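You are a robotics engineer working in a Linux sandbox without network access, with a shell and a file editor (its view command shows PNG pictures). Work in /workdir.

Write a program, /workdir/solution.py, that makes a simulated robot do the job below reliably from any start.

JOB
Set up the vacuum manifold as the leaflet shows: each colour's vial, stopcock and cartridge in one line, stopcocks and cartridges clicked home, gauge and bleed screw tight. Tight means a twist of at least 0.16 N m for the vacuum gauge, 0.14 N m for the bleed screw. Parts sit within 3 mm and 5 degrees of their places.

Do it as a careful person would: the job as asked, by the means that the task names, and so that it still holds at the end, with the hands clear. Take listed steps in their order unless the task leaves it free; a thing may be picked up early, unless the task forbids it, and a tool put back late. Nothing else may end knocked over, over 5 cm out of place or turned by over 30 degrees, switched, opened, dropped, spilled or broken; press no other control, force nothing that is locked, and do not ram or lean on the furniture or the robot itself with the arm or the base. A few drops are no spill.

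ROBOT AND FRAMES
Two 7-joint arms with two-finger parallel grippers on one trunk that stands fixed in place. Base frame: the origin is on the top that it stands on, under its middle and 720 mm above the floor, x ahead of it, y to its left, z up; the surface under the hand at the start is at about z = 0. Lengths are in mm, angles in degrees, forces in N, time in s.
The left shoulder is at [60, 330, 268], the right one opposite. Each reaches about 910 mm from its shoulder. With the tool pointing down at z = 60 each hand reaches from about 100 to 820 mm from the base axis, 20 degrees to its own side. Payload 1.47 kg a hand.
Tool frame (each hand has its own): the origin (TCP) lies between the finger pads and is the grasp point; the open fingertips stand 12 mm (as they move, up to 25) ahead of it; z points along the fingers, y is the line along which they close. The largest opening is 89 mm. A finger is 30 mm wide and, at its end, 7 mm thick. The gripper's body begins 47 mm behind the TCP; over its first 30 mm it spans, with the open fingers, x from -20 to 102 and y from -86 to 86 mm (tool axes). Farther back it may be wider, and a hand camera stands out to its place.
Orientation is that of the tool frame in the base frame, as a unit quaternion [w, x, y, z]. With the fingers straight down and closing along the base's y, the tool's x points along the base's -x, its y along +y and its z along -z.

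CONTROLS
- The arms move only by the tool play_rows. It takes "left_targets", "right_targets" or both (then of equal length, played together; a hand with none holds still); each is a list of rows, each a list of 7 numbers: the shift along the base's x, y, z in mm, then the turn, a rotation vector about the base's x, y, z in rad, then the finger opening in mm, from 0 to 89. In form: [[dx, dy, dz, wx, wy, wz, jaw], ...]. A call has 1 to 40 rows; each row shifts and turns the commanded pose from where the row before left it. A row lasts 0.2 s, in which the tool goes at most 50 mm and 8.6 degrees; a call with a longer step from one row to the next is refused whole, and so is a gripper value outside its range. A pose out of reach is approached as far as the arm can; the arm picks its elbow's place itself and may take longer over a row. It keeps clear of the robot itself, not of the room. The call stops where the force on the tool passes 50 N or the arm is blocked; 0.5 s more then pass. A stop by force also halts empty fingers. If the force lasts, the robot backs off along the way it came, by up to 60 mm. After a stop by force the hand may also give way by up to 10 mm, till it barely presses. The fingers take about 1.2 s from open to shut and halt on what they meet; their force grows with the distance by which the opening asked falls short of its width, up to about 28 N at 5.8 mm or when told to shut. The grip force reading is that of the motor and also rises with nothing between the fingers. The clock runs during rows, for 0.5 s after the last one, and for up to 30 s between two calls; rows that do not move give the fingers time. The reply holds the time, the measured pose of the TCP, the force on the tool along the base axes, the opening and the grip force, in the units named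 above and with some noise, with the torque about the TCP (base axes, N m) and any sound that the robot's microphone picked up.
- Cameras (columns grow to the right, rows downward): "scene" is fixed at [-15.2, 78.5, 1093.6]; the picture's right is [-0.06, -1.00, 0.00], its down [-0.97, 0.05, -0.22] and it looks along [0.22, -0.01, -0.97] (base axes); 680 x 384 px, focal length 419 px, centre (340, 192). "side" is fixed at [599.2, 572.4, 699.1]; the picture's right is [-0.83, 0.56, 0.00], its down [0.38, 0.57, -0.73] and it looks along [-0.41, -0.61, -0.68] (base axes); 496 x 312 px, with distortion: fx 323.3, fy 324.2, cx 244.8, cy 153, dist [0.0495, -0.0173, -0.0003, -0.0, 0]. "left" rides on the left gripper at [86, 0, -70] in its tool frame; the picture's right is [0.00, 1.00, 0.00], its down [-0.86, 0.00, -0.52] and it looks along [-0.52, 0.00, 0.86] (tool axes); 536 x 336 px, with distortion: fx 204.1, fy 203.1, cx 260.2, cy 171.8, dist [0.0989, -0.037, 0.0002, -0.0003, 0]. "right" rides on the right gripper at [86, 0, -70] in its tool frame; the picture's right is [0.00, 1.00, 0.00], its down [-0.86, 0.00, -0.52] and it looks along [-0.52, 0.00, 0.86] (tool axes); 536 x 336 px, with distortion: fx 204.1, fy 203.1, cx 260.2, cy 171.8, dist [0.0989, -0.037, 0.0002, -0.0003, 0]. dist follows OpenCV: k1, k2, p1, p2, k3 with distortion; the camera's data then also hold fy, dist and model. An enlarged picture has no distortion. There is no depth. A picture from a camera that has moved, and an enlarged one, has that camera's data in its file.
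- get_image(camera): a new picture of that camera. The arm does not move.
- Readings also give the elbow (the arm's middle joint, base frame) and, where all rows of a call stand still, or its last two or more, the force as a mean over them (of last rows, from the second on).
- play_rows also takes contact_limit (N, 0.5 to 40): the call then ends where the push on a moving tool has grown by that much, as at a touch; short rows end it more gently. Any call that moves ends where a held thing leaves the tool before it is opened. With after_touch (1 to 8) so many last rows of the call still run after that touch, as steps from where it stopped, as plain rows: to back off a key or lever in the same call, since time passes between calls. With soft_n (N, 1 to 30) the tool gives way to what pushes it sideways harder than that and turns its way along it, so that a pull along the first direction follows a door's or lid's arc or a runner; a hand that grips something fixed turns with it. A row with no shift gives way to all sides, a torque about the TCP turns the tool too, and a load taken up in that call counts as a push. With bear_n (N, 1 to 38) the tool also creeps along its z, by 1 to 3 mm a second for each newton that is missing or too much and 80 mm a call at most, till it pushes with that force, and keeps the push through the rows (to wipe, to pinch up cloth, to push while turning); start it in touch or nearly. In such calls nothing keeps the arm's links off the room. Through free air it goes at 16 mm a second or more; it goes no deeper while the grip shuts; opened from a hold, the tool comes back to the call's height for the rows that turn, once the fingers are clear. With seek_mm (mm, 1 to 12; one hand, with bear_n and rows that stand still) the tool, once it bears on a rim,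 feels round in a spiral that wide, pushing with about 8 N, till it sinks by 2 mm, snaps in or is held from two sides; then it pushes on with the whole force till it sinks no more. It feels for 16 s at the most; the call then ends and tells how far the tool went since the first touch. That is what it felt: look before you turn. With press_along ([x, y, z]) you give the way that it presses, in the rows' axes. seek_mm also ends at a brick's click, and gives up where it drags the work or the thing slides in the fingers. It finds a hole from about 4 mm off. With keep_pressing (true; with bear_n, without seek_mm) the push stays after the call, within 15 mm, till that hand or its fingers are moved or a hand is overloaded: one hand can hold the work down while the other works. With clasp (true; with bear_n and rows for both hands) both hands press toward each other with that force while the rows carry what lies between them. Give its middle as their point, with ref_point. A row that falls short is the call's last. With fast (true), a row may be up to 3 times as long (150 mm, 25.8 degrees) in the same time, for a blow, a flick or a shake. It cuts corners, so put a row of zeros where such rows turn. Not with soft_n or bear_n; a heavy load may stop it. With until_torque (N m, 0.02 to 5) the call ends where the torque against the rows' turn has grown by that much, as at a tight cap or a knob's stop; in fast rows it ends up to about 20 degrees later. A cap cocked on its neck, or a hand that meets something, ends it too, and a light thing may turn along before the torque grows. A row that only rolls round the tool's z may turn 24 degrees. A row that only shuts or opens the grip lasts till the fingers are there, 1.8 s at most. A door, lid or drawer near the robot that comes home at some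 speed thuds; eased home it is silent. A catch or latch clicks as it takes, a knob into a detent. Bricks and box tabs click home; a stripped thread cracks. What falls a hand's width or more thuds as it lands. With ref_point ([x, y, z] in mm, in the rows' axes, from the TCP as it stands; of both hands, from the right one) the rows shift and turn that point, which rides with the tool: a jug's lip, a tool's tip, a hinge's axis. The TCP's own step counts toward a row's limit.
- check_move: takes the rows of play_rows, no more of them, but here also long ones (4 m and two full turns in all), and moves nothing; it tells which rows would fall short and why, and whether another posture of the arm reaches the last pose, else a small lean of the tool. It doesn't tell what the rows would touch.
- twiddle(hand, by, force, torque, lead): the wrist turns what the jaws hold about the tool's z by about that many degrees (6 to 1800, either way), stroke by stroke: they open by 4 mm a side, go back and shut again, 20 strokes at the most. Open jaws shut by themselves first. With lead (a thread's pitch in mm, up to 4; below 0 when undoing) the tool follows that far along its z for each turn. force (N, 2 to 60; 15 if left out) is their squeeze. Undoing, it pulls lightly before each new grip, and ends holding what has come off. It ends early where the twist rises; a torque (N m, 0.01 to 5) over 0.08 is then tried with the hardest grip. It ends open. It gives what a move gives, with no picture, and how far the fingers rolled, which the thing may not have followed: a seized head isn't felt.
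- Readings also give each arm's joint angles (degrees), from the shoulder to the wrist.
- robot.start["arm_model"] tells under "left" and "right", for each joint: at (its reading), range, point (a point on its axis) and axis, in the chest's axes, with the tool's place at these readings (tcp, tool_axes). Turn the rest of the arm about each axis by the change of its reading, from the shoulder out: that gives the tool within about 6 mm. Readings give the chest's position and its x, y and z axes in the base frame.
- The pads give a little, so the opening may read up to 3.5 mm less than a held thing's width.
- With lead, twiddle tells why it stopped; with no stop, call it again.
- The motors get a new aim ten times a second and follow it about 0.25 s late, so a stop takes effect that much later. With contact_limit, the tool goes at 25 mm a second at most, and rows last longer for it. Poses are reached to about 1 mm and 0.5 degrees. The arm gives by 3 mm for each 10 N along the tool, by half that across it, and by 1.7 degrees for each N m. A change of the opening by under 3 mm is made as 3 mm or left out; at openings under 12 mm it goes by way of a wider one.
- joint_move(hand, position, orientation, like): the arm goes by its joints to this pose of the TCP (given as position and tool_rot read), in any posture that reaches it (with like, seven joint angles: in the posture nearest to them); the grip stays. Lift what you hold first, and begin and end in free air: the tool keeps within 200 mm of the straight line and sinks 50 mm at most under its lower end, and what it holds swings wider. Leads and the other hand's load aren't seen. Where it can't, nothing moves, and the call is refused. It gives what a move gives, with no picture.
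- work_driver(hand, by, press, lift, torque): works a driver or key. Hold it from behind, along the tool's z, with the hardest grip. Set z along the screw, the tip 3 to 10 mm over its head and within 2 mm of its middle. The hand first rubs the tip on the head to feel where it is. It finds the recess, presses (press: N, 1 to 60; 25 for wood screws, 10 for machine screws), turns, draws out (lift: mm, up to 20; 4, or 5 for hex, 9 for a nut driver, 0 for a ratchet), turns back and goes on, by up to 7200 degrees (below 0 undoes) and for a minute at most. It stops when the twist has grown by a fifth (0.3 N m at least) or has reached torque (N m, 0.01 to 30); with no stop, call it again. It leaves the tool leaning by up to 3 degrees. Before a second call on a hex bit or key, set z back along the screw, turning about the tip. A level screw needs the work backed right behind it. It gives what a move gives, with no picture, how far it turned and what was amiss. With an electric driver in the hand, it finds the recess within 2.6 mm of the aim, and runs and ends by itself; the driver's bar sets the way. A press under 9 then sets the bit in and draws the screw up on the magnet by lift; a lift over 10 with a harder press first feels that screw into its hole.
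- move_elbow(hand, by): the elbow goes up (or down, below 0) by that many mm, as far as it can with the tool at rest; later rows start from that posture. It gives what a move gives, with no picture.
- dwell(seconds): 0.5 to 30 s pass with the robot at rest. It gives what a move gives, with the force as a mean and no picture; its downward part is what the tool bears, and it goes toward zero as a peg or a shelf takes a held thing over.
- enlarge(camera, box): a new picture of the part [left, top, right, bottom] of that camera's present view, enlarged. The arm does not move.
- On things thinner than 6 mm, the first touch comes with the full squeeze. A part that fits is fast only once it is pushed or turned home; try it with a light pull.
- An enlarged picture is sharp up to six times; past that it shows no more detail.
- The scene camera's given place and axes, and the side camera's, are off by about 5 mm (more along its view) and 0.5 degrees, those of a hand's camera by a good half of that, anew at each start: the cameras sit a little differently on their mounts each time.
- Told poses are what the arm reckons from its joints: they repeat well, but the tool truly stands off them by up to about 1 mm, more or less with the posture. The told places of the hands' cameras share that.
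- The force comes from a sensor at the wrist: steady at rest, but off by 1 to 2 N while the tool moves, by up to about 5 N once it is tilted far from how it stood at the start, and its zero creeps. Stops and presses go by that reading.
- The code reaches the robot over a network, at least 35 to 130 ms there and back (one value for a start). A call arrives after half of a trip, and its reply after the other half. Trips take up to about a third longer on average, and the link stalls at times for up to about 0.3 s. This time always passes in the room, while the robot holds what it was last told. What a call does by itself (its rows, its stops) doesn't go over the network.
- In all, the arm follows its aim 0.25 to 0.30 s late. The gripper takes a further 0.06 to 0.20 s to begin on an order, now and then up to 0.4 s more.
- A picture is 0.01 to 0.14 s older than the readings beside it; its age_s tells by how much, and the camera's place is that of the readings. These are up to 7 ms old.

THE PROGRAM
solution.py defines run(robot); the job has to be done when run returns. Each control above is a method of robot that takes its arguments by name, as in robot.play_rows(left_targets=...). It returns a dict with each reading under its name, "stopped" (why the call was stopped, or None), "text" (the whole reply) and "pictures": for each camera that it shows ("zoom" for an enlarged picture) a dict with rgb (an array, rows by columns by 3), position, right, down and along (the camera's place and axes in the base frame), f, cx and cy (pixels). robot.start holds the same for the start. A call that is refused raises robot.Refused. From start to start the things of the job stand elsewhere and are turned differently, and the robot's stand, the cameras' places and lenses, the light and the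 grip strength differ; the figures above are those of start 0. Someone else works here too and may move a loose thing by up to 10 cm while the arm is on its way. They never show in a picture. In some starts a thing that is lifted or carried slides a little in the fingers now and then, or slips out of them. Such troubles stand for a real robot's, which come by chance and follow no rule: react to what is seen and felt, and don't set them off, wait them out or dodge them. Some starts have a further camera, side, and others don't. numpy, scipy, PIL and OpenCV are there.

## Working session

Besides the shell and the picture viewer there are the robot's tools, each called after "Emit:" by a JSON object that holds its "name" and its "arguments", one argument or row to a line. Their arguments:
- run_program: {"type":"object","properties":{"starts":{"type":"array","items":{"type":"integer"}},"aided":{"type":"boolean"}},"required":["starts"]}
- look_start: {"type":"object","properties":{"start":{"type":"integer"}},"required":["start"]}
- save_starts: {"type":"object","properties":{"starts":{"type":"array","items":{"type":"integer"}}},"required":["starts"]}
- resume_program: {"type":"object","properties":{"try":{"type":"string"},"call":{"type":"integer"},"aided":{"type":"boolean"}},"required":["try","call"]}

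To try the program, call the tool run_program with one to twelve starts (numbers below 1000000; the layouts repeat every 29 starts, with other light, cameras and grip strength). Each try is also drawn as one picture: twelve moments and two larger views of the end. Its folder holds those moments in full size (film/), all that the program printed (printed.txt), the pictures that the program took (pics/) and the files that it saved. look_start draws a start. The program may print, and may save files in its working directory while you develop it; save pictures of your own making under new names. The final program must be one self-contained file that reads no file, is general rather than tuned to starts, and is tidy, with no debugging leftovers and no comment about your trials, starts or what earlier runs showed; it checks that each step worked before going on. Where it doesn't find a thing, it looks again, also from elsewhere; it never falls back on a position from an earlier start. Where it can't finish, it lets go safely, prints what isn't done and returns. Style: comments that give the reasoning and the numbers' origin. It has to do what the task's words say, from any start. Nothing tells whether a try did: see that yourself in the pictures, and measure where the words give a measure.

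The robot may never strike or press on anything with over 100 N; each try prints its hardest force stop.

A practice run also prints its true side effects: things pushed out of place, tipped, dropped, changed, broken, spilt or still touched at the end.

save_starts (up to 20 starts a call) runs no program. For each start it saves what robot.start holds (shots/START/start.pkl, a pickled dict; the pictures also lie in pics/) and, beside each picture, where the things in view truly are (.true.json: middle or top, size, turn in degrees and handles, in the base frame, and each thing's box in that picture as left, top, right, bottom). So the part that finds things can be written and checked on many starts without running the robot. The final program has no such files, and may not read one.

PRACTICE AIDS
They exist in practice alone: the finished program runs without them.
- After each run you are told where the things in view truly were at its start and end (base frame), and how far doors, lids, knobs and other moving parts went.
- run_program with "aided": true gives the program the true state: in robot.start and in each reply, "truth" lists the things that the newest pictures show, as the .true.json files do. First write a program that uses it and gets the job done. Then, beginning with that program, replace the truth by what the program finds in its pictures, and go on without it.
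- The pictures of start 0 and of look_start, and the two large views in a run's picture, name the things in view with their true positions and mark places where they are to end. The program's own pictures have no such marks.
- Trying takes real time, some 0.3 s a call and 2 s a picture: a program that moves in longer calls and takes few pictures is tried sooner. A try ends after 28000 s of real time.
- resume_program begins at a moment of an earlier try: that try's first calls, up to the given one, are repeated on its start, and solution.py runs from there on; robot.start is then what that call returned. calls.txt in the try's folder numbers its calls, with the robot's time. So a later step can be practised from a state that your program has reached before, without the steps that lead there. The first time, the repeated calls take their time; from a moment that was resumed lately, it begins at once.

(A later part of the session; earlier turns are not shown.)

```bash
cd /workdir && ls && wc -l dev/src/*
```

```text
dev
pics
runs
shots
solution.py
start0
view
    81 dev/src/01_base.py
   234 dev/src/02_shapes.py
   203 dev/src/03_vision.py
   453 dev/src/04_robot.py
   519 dev/src/05_scout.py
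   301 dev/src/06_plan.py
   316 dev/src/07_job.py
   102 dev/src/09_dev.py
  2209 total
```

```bash
cd /workdir && cat dev/src/01_base.py dev/src/02_shapes.py
```

```text
"""Set up the vacuum manifold in the leaflet's order: vials, lid, gauge and bleed screw,
stopcocks, cartridges.

Each thing is a small model of boxes and cylinders. The same models are fitted to the edges in
the hand cameras' pictures and keep the hands clear of the room. A part that stands is taken from
above and set in at once; one that lies is taken across its side and passed to the other hand,
which holds it from its top. Lengths are in mm, angles in degrees, forces in N.
"""
import heapq
import itertools
from types import SimpleNamespace

import cv2
import numpy as np
from scipy.spatial.transform import Rotation

X, Y, Z = np.eye(3)


class Setback(Exception):
    """A step did not work out; the part is looked for and tried anew."""


class NoWay(Setback):
    """An arm can't get to where it should."""


# ---------------------------------------------------------------------------------------------
# Poses, as 4 x 4 matrices
# ---------------------------------------------------------------------------------------------

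def norm(v):
    return np.linalg.norm(v, axis=-1)


def unit(v):
    v = np.asarray(v, float)
    return v / np.maximum(norm(v), 1e-9)[..., None]


def turn(axis, degrees):
    return Rotation.from_rotvec(unit(axis) * np.radians(degrees)).as_matrix()


def angle(a, b):
    return np.degrees(np.arccos(np.clip(np.sum(unit(a) * unit(b), -1), -1, 1)))


def frame(origin=(0, 0, 0), axes=np.eye(3)):
    pose = np.eye(4)
    pose[:3, :3], pose[:3, 3] = axes, origin
    return pose


def inverse(pose):
    return frame(-pose[:3, :3].T @ pose[:3, 3], pose[:3, :3].T)


def place(pose, points):
    return np.asarray(points, float) @ pose[:3, :3].T + pose[:3, 3]


def shifted(pose, step):
    return frame(pose[:3, 3] + step, pose[:3, :3])


def axes_along(z, x=(0.8, 0.6, 0.01)):
    """Axes with this z and with their x as near to the given one as can be."""
    y = unit(np.cross(z, x))
    return np.stack([np.cross(y, unit(z)), y, unit(z)], 1)


def pointing_down(yaw, lean=0):
    """Tool axes. At yaw 0 the camera is on the robot's side; a lean lifts the camera's side."""
    return turn(Z, yaw) @ np.diag([-1.0, 1, -1]) @ turn(Y, lean)


def levelled(pose, height):
    """The pose stood upright at this height, with its heading kept."""
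    return frame([*pose[:2, 3], height], axes_along(Z, pose[:3, 0]))


# ---------------------------------------------------------------------------------------------
# Shapes
# ---------------------------------------------------------------------------------------------

COLOURS = ("red", "yellow", "green", "blue")
LOOKS = COLOURS + ("white", "dark", "any")      # how a solid stands out from what is behind it

# Which stretch of a rim shows as an edge: where it bounds the solid's outline, where it faces
# the camera (a painted band's end), or wherever it is in sight (a face unlike its sides).
OUTLINE, NEAR, WHOLE = range(3)


class Solid:
    """A box, or a cylinder along z, in its thing's frame."""

    def __init__(self, x, y, z, look=None, rims=(OUTLINE, OUTLINE), round_=False, clear=False):
        low, high = np.array([x, y, z], float).T
        self.middle, self.half = (low + high) / 2, (high - low) / 2
        self.look, self.rims, self.round, self.clear = look, rims, round_, clear

    def distance(self, points):
        """Signed distance from the surface, below 0 inside."""
        q = np.abs(points - self.middle)
        if self.round:
            q = np.stack([np.hypot(q[..., 0], q[..., 1]), q[..., 2]], -1) - self.half[1:]
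        else:
            q = q - self.half
        return norm(np.maximum(q, 0)) + np.minimum(q.max(-1), 0)

    def crossing(self, points, rays):
        """Where each line enters and leaves; 0.3 mm is shaved off so that own edges miss."""
        p, half = points - self.middle, np.maximum(self.half - 0.3, 1e-3)
        rays = np.where(np.abs(rays) < 1e-6, 1e-6, rays)
        ends = (-half - p) / rays, (half - p) / rays
        enter, leave = np.minimum(*ends).max(-1), np.maximum(*ends).min(-1)
        if self.round:
            a = (rays[:, :2] ** 2).sum(1)
            b = (p[:, :2] * rays[:, :2]).sum(1) / a
            chord = np.sqrt(np.maximum(b * b - ((p[:, :2] ** 2).sum(1) - half[0] ** 2) / a, 0))
            enter, leave = np.maximum(enter, -b - chord), np.minimum(leave, -b + chord)
        return enter, leave

    def surface(self, spacing):
        counts = np.ceil(2 * self.half / spacing).astype(int) + 1
        grid = np.array(list(itertools.product(*[np.linspace(-1, 1, n) for n in counts])))
        grid = grid[np.abs(grid).max(1) > 0.999]
        if self.round:
            grid[:, :2] = unit(grid[:, :2]) * np.abs(grid[:, :2]).max(1, keepdims=True)
        return self.middle + grid * self.half

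    def edges(self):
        """Edge samples: point, tangent, the two faces' normals, the outward way, the rule."""
        def spread(half):
            count = int(np.clip(half / 2, 1, 10))
            return (np.arange(count) + 0.5) / count * 2 * half - half

        def around(count):
            return [turn(Z, 360 * k / count)[:, 0] for k in range(count)]

        if self.round:
            radius, half = self.half[1:]
            walls = [(r * radius, r) for r in around(int(np.clip(2 * radius, 6, 30)))]
            posts = [(r * radius, turn(Z, -7.5) @ r, turn(Z, 7.5) @ r) for r in around(24)]
        else:
            half, sides = self.half[2], [X, Y, -X, -Y]
            walls = [(n * self.half + t * s, n) for n, t in zip(sides, sides[1:] + sides)
                     for s in spread(abs(t @ self.half))]
            posts = [((a + b) * self.half, a, b) for a, b in zip(sides, sides[1:] + sides)]
        for end, rule in zip((-Z, Z), self.rims):
            for point, normal in walls if rule is not None else ():
                out = {OUTLINE: normal + end, NEAR: end, WHOLE: normal}[rule]
                yield self.middle + point + end * half, np.cross(Z, normal), normal, end, out, rule
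        for point, a, b in posts if half > 1.5 else ():
            for s in spread(half):
                yield self.middle + point + s * Z, Z, a, b, a + b, OUTLINE


def cylinder(radius, z, look=None, rims=(OUTLINE, OUTLINE), at=(0, 0), clear=False):
    x, y = ((c - radius, c + radius) for c in at)
    return Solid(x, y, z, look, rims, True, clear)


class Shape:
    """Solids that move as one."""

    def __init__(self, *solids):
        self.solids = solids
        corners = np.array([s.middle + k * s.half for s in solids for k in (-1, 1)])
        self.middle = (corners.min(0) + corners.max(0)) / 2
        self.radius = norm(corners.max(0) - self.middle)
        rows = [(*e, LOOKS.index(s.look)) for s in solids if s.look for e in s.edges()]
        self.edges = [np.array(column) for column in zip(*rows)]

    def distance(self, points):
        return np.min([s.distance(points) for s in self.solids], 0)

    def surface(self, spacing):
        return np.concatenate([s.surface(spacing) for s in self.solids])

    def hides(self, points, rays, looks):
        """No edge shows behind a solid, nor in front of one of its own colour."""
        hidden = np.zeros(len(points), bool)
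        for solid in self.solids:
            if not solid.clear:
                enter, leave = solid.crossing(points, rays)
                alike = solid.look in COLOURS and looks == LOOKS.index(solid.look)
                hidden |= (enter < leave) & ((leave > 0) | alike)
        return hidden


class Thing:
    def __init__(self, name, shape, pose=None):
        self.name, self.shape, self.pose = name, shape, pose

    @property
    def middle(self):
        return place(self.pose, self.shape.middle)

    def distance(self, points):
        return self.shape.distance(place(inverse(self.pose), points))


# All sizes below were measured in pictures. The tank and the lid share one frame: x runs from the
# gauge's end to the bleed screw's, y toward the handle, and the places lie in one line 6 mm off
# the middle, 42 mm apart.
LINE = {name: np.array([42.0 * k - 105, -6, 0])
        for k, name in enumerate(("gauge",) + COLOURS + ("bleed",))}
RING_HEIGHT = 41
LID_HEIGHT = 86         # the tank is 92 high and the lid's skirt sinks 6 into it
PORT_HEIGHT = 25        # over the lid's underside

TANK = Shape(
    *[Solid((-122, 122), y, (0, 92), clear=True) for y in ((-38, -35), (35, 38))],
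    *[Solid(x, (-38, 38), (0, 92), clear=True) for x in ((-122, -119), (119, 122))],
    Solid((-92, 92), (-29, 17), (0, RING_HEIGHT)),
    *[cylinder(16, (RING_HEIGHT,) * 2, c, (None, WHOLE), LINE[c][:2]) for c in COLOURS])
LID = Shape(
    Solid((-118, 118), (-34, 34), (0, 6)),
    Solid((-125, 125), (-41, 41), (6, 14), "white", (None, OUTLINE)),
    Solid((-19, 19), (26, 36), (14, 38)),
    cylinder(8.8, (16, PORT_HEIGHT), "yellow", at=LINE["gauge"][:2]),
    cylinder(7.4, (16, PORT_HEIGHT), "dark", at=LINE["bleed"][:2]),
    *[cylinder(7.2, (15, PORT_HEIGHT - 1), c, at=LINE[c][:2]) for c in COLOURS])
FITTINGS_HOLDER = Shape(
    Solid((-95, 95), (-85, 85), (0, 16), "dark"),
    *[cylinder(r, (16, 16), "dark", (None, WHOLE), (x, y)) for x, y, r in
      [(-40, -62, 5.4), (40, -62, 3.8)] + [(x, y, 2.6) for x in (-69, -23, 23, 69) for y in (0, 55)]])
VIAL_HOLDER = Shape(Solid((-95, 95), (-20, 20), (0, 25), "dark"))
# A leaflet's frame lies in its face, with x along the foot and y up the slope.
LEAFLET = Shape(Solid((-210, 210), (0, 298), (0, 0), "white", (None, WHOLE)),
                Solid((-215, 215), (0, 303), (-130, 0), clear=True))
LEAFLET_SLOPE = 63


class Part(Thing):
    """A part that is set in. Its frame starts at its lower tip, with z up its axis.

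    length: from tip to top.
    spot:   how far up the axis the patch lies by which it is noticed in a picture.
    rests:  the ways it can rest: its axes, and the tip's height (below 0 where it is in a hole).
    grips:  the stretches of the axis that are fit to be held, each with its width.
    head:   how far the fingers reach over its top when they set it in.
    seat:   the tip's height over the bench when it is home.
    mouth:  how far above that the tip meets its hole.
    inside: a light push takes the tip to below this height over the seat, unless it is on the rim.
    spins:  the turns about its axis, in the tank's frame, that the leaflet allows.
    """

    def __init__(self, kind, colour=None):
        self.kind, self.colour = kind, colour
        self.line = LINE.get(colour or kind, np.zeros(3))
        self.stem = np.zeros(3)         # a point on the line along which it is held
        self.spins = range(0, 360, 15)
        self.leads = []                 # where else it may be, if it isn't at its pose
        upright, upside_down = np.eye(3), turn(X, 180)
        if kind == "vial":
            shape = Shape(cylinder(7.8, (0, 20), clear=True),
                          cylinder(7.9, (20, 43), "any", (None, None), clear=True),
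                          cylinder(8.3, (43.2, 69.2), colour, (NEAR, NEAR)),
                          cylinder(7.9, (72, 74), "any", (None, WHOLE), clear=True))
            self.length, self.spot, self.head = 74, 59, 17
            self.rests = [(upright, 5), (turn(X, 90), 8)]
            self.grips = [(5, 74, 16)]
            self.seat, self.mouth, self.inside = 8, 33, 3
        elif kind == "stopcock":
            shape = Shape(cylinder(2, (0.4, 7), colour, (OUTLINE, None)),
                          cylinder(6.5, (7, 28), colour),
                          Solid((6.5, 9), (-2.5, 2.5), (11, 17)),
                          Solid((9.5, 11.7), (-1.8, 1.8), (8.6, 24.2), "white"))
            self.length, self.spot, self.head = 28, 16.5, 10
            # It rolls until the lever meets the bench, 20 degrees below the level.
            self.rests = [(turn(X, 90) @ turn(Z, roll), 6.5) for roll in (-20, 200)] + [(upright, -7)]
            self.grips = [(7, 28, 18)]
            self.seat, self.mouth, self.inside = 104, 7, 4
            self.spins = [-90]          # the lever, along x, faces away from the lid's handle
        elif kind == "cartridge":
            shape = Shape(cylinder(1.8, (0.4, 7), "white", (OUTLINE, None)),
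                          cylinder(5, (7, 12)),
                          cylinder(7.75, (12, 35), "white", (None, None)),
                          cylinder(8.1, (35.2, 66.5), colour, (NEAR, NEAR)),
                          cylinder(7.75, (67, 70.5)),
                          cylinder(10.5, (70.5, 73), "white"))
            self.length, self.spot, self.head = 73, 51, 15
            self.rests = [(turn(X, 87.3), 7.2), (upside_down, 73), (upright, -8)]
            self.grips = [(13, 70, 16), (70.5, 73, 21)]
            self.seat, self.mouth, self.inside = 125, 7, 4
        elif kind == "gauge":
            shape = Shape(cylinder(4.5, (0, 9), "yellow", (OUTLINE, None)),
                          cylinder(8.7, (8.4, 17), "yellow", (OUTLINE, None)),
                          cylinder(19.9, (17.5, 36), "dark"),
                          cylinder(18.3, (36, 36.4), "white", (None, WHOLE)))
            self.length, self.spot, self.head = 37, 32, 13
            self.rests = [(upright, 0), (turn(X, 90), 20), (upside_down, 37), (upright, -8)]
            self.grips = [(9, 16, 18), (19, 36, 40)]
            self.seat, self.mouth, self.inside = 103.5, 7.5, 5.5
        elif kind == "bleed":
            shape = Shape(cylinder(3.2, (0.4, 10), "any", (OUTLINE, None)),
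                          cylinder(7.7, (9.4, 17), "any", (WHOLE, None)),
                          cylinder(11.8, (16.6, 29.5), "any", (WHOLE, WHOLE)))
            self.length, self.spot, self.head = 30, 26, 11
            self.rests = [(upright, 0), (turn(X, 90), 12), (turn(X, 63), 3), (upside_down, 30), (upright, -8)]
            self.grips = [(10, 16.5, 16), (17, 30, 24)]
            self.seat, self.mouth, self.inside = 103.5, 7.5, 6.3
        else:       # the lid, which is held by its handle
            shape, self.stem = LID, 31 * Y
            self.length, self.spot, self.head = 38, 21, 17
            self.rests = [(upright, 0)]
            self.grips = [(15, 38, 10)]
            self.seat, self.mouth, self.inside = LID_HEIGHT, 6, 3
            self.spins = [0]
        self.skin = shape.surface(5 if kind == "lid" else 2)
        titles = {"gauge": "vacuum gauge", "bleed": "bleed screw", "lid": "manifold lid"}
        super().__init__(titles.get(kind, f"{colour} {kind}"), shape)
```

```bash
cd /workdir && cat dev/src/03_vision.py
```

```text
# ---------------------------------------------------------------------------------------------
# Pictures, and fitting shapes to them
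# ---------------------------------------------------------------------------------------------

def feature(rgb, look):
    """How much each pixel has this look, scaled so that a sure edge steps by about 1 or more."""
    r, g, b = rgb[..., 0], rgb[..., 1], rgb[..., 2]
    if look == "white":
        return np.log(np.minimum(np.minimum(r, g), b) + 12) / 0.12
    if look == "dark":
        return np.log(g + 12) / -0.12
    if look == "any":
        # Bare steel may match the bench in brightness, yet differ from it in tint.
        return (np.log(g + 12) + 1j * np.log((b + 12) / (r + 12))) / 0.05
    excess = {"red": lambda: (r - np.maximum(g, b) - 0.6 * np.abs(g - b)) / (r + 15) / 0.45,
              "yellow": lambda: (np.minimum(r, g) - b) / (np.maximum(r, g) + 15) / 0.5,
              "green": lambda: (g - np.maximum(r, b)) / (g + 15) / 0.35,
              "blue": lambda: (b - np.maximum(r, g)) / (b + 15) / 0.45}[look]()
    return 3 * np.clip(excess, 0, 1)


class View:
    """An enlarged picture, which has no distortion, or several from one spot joined into one."""

    def __init__(self, pictures, camera):
        first = pictures[0]
        self.camera, self.f = camera, first["f"]
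        self.hands = camera.arm.bodies() + camera.arm.other.bodies()     # as they stood just then
        self.told = frame(first["position"], Rotation.from_matrix(
            np.array([first["right"], first["down"], first["along"]]).T).as_matrix())
        # Each picture's corners, in pixels of the first one and from the optical axis.
        spans = [(np.array([(0, 0), p["rgb"].shape[1::-1]]) - (p["cx"], p["cy"])) * self.f / p["f"]
                 for p in pictures]
        self.centre = -np.min(spans, (0, 1))
        self.size = tuple(np.round(np.max(spans, (0, 1)) + self.centre).astype(int))
        self.rgb = np.full((*self.size[::-1], 3), np.median(first["rgb"], (0, 1)), np.float32)
        for picture, span in zip(pictures, spans):
            scale = self.f / picture["f"]
            warp = np.c_[np.eye(2) * scale, span[0] + self.centre + (scale - 1) / 2]
            cv2.warpAffine(picture["rgb"].astype(np.float32), warp, self.size, self.rgb,
                           borderMode=cv2.BORDER_TRANSPARENT)
        self.rgb = cv2.GaussianBlur(self.rgb, (0, 0), 0.7) * camera.balance(self.rgb)

    @property
    def pose(self):
        return self.told @ self.camera.correction

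    @property
    def eye(self):
        return self.pose[:3, 3]

    def pixel(self, points):
        p = place(inverse(self.pose), points)
        return self.f * p[..., :2] / np.maximum(p[..., 2:], 1) + self.centre - 0.5

    def shows(self, points):
        uv = self.pixel(points)
        return ((uv > 2) & (uv < np.array(self.size) - 3)).all(-1)

    def ray(self, pixel):
        return self.pose[:3, :3] @ unit([*(np.asarray(pixel) + 0.5 - self.centre), self.f])

    def at_height(self, ray, height):
        return self.eye + ray * (height - self.eye[2]) / min(ray[2], -1e-3)

    def sample(self, uv):
        uv = uv.astype(np.float32)      # OpenCV takes under 32768 rows at a time
        return np.concatenate([cv2.remap(self.rgb, uv[k:k + 30000], None, cv2.INTER_LINEAR,
                                         borderMode=cv2.BORDER_REPLICATE)
                               for k in range(0, len(uv), 30000)])

    def patches(self, colour):
        """Rays to the patches of a colour that have the size of a part, a port or a ring."""
        mask = (feature(self.rgb, colour) > 1.4).astype(np.uint8)
        _, _, stats, centres = cv2.connectedComponentsWithStats(mask)
        rays = []
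        for area, centre in zip(stats[1:, 4], centres[1:]):
            ray = self.ray(centre)
            depth = (self.at_height(ray, 20) - self.eye) @ self.pose[:3, 2]
            if ray[2] < -0.3 and 50 < area * (depth / self.f) ** 2 < 2500:
                rays.append(ray)
        return rays

    def outlines(self, solid, look, area, cell, yaws=(0,), count=6, sides=None):
        """Level poses at which the solid's upper rim matches edges best, by a matched filter."""
        height = solid.middle[2] + solid.half[2]
        x, y = (np.arange(low, high, cell) for low, high in area)
        ground = np.stack([*np.meshgrid(x, y, indexing="ij"), np.full((len(x), len(y)), height)], -1)
        level = feature(cv2.GaussianBlur(self.sample(self.pixel(ground)), (0, 0), 0.8), look)
        # Slopes as complex numbers; squared, they lose their sign, for rims of no known contrast.
        power = 2 if look == "any" else 1
        slopes = [2 * (np.gradient(c, axis=0) + 1j * np.gradient(c, axis=1))
                  for c in (level.real, level.imag)]
        field = sum(s ** power for s in slopes)
        field = field / (np.abs(field) + 0.5) * self.shows(ground)
        flat = Solid(*[(-h, h) for h in solid.half], rims=(None, WHOLE), round_=solid.round)
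        rim = [(e[0], e[2]) for e in flat.edges() if e[5] == WHOLE and (sides is None or sides(e[2]))]
        reach = int(norm(solid.half[:2]) / cell) + 2
        best, heading = np.zeros((2, len(x), len(y)))
        for yaw in yaws:
            kernel = np.zeros((2 * reach + 1,) * 2, complex)
            for point, normal in rim:
                i, j = np.round((turn(Z, yaw) @ point)[:2] / cell).astype(int) + reach
                kernel[i, j] += complex(*(turn(Z, yaw) @ -normal)[:2]) ** power / len(rim)
            match = sum(cv2.filter2D(np.float32(part(field)), -1, np.float32(part(kernel)),
                                     borderType=cv2.BORDER_CONSTANT) for part in (np.real, np.imag))
            heading[match > best] = yaw
            best = np.maximum(best, match)
        poses = []
        for _ in range(count):
            i, j = np.unravel_index(best.argmax(), best.shape)
            if best[i, j] < 0.2:
                break
            poses.append(frame([x[i], y[j], 0], turn(Z, heading[i, j])))
            best[max(i - reach // 2, 0):i + reach // 2, max(j - reach // 2, 0):j + reach // 2] = 0
        return poses


def find_edges(view, shape, poses, reach, screens=()):
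    """Look for the shape's edges within reach of where each pose puts them.

    Gives, for each edge sample in sight: the pose's number, the point, the way across the edge,
    how far that way the picture's edge lies (mm), how sure it is (0 to 1), and the search's step.
    Last come the pose numbers of the samples that the screens hide or the picture misses.
    """
    points, tangents, face_a, face_b, outward, rules, looks = shape.edges
    axes, origins = poses[:, :3, :3], poses[:, :3, 3]
    eyes = np.einsum("hji,hj->hi", axes, view.eye - origins)
    a, b = (eyes @ n.T > (points * n).sum(1) for n in (face_a, face_b))
    h, i = np.nonzero(np.choose(rules, [a ^ b, a, a | b]))
    rays = unit(eyes[h] - points[i])
    world = np.einsum("nij,nj->ni", axes[h], points[i]) + origins[h]
    colours = np.where(rules[i] == NEAR, -1, looks[i])      # a band's end shows against any background
    bare, seen = ~shape.hides(points[i], rays, colours), view.shows(world)
    for screen in (*screens, *view.hands):
        aside = norm(np.cross(screen.middle - origins[0], unit(view.eye - origins[0])))
        if screen.shape is not shape and aside < screen.shape.radius + 2 * shape.radius:
            local = inverse(screen.pose)
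            seen &= ~screen.shape.hides(place(local, world), unit(view.eye - world) @ local[:3, :3].T, colours)
    missed, seen = h[bare & ~seen], bare & seen
    h, i, rays, world = h[seen], i[seen], rays[seen], world[seen]
    if not len(h):
        return h, world, world, *np.zeros((3, 0)), missed
    across = unit(np.cross(tangents[i], rays))
    across *= np.sign((across * outward[i]).sum(1))[:, None]
    across = np.einsum("nij,nj->ni", axes[h], across)
    uv = view.pixel(world)
    per_mm = view.pixel(world + across) - uv
    step = np.maximum(reach / 4, 1.1 / np.maximum(norm(per_mm), 0.1))
    rgb = view.sample(uv[:, None] + np.arange(-5, 6)[:, None] * (per_mm * step[:, None])[:, None])
    drop = np.zeros((len(h), 9))
    for k in np.unique(looks[i]):
        level = feature(rgb[looks[i] == k], LOOKS[k])
        change = level[:, :-2] - level[:, 2:]
        drop[looks[i] == k] = np.abs(change) if LOOKS[k] == "any" else np.maximum(change, 0)
    # Take the nearest clear peak, so that a strong edge close by doesn't draw a faint one away.
    offsets = np.arange(-4, 5)
    padded = np.pad(drop, ((0, 0), (1, 1)))
    peaks = (drop >= padded[:, :-2]) & (drop >= padded[:, 2:])
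    pick = (peaks * np.tanh(drop / 1.5) * (1 - 0.03 * offsets ** 2)).argmax(1)
    left, peak, right = (padded[np.arange(len(h)), pick + k] for k in range(3))
    fine = 0.5 * (right - left) / np.maximum(2 * peak - left - right, 1e-6)
    return h, world, across, (offsets[pick] + fine) * step, np.minimum(peak, 1), step, missed


FREE = (30, 30, 30, 40, 40, 40)             # how far a fit may stray: mm along, degrees round x, y, z
LEVEL = (30, 30, 0.05, 0.05, 0.05, 40)      # for what rests on the table


def fit(views, shape, poses, stray=FREE, axes=np.eye(3), screens=(), reaches=(5, 5, 3, 2, 1.2)):
    """Move all these poses till the shape's edges lie on the pictures'; gives (score, pose).

    The score is the share of the edges that are met. stray is meant along and round axes.
    """
    poses = np.array(poses, float).reshape(-1, 4, 4)
    both = np.kron(np.eye(2), axes)
    prior = both @ np.diag(np.r_[stray[:3], np.radians(stray[3:])] ** -2.0) @ both.T
    strayed = np.zeros((len(poses), 6))
    for stage, reach in enumerate((*reaches, 1.2)):
        count = len(poses)
        middles = poses[:, :3, :3] @ shape.middle + poses[:, :3, 3]
        h, points, across, offset, sure, step, missed = map(
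            np.concatenate, zip(*[find_edges(v, shape, poses, reach, screens) for v in views]))
        met = sure ** 2 / (1 + (offset / np.maximum(step, 0.65)) ** 4)
        # A pose that leaves few edges in sight is marked down, or it would win too easily.
        score = np.bincount(h, met, count) / (
            np.bincount(h, minlength=count) + 0.25 * np.bincount(missed, minlength=count) + 3 * len(views))
        if stage == len(reaches):
            return score.max(), poses[score.argmax()]
        # Neighbouring samples err alike, so each counts as good to a few steps only.
        weight = sure ** 2 / (1 + (offset / (2 * step)) ** 2) ** 2 / (2 * step) ** 2
        slope = np.c_[across, np.cross(points - middles[h], across)]
        sums = np.zeros((count, 6, 7))
        np.add.at(sums, h, (weight[:, None] * slope)[:, :, None] * np.c_[slope, offset][:, None])
        move = np.linalg.solve(sums[:, :, :6] + prior, sums[:, :, 6:] - prior @ strayed[..., None])[..., 0]
        strayed += move
        poses[:, :3, :3] = Rotation.from_rotvec(move[:, 3:]).as_matrix() @ poses[:, :3, :3]
        poses[:, :3, 3] = middles + move[:, :3] - poses[:, :3, :3] @ shape.middle
        if stage >= 1:      # carry only the better half on
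            keep = np.argsort(-score)[:max(4, count // 2)]
            poses, strayed = poses[keep], strayed[keep]
```

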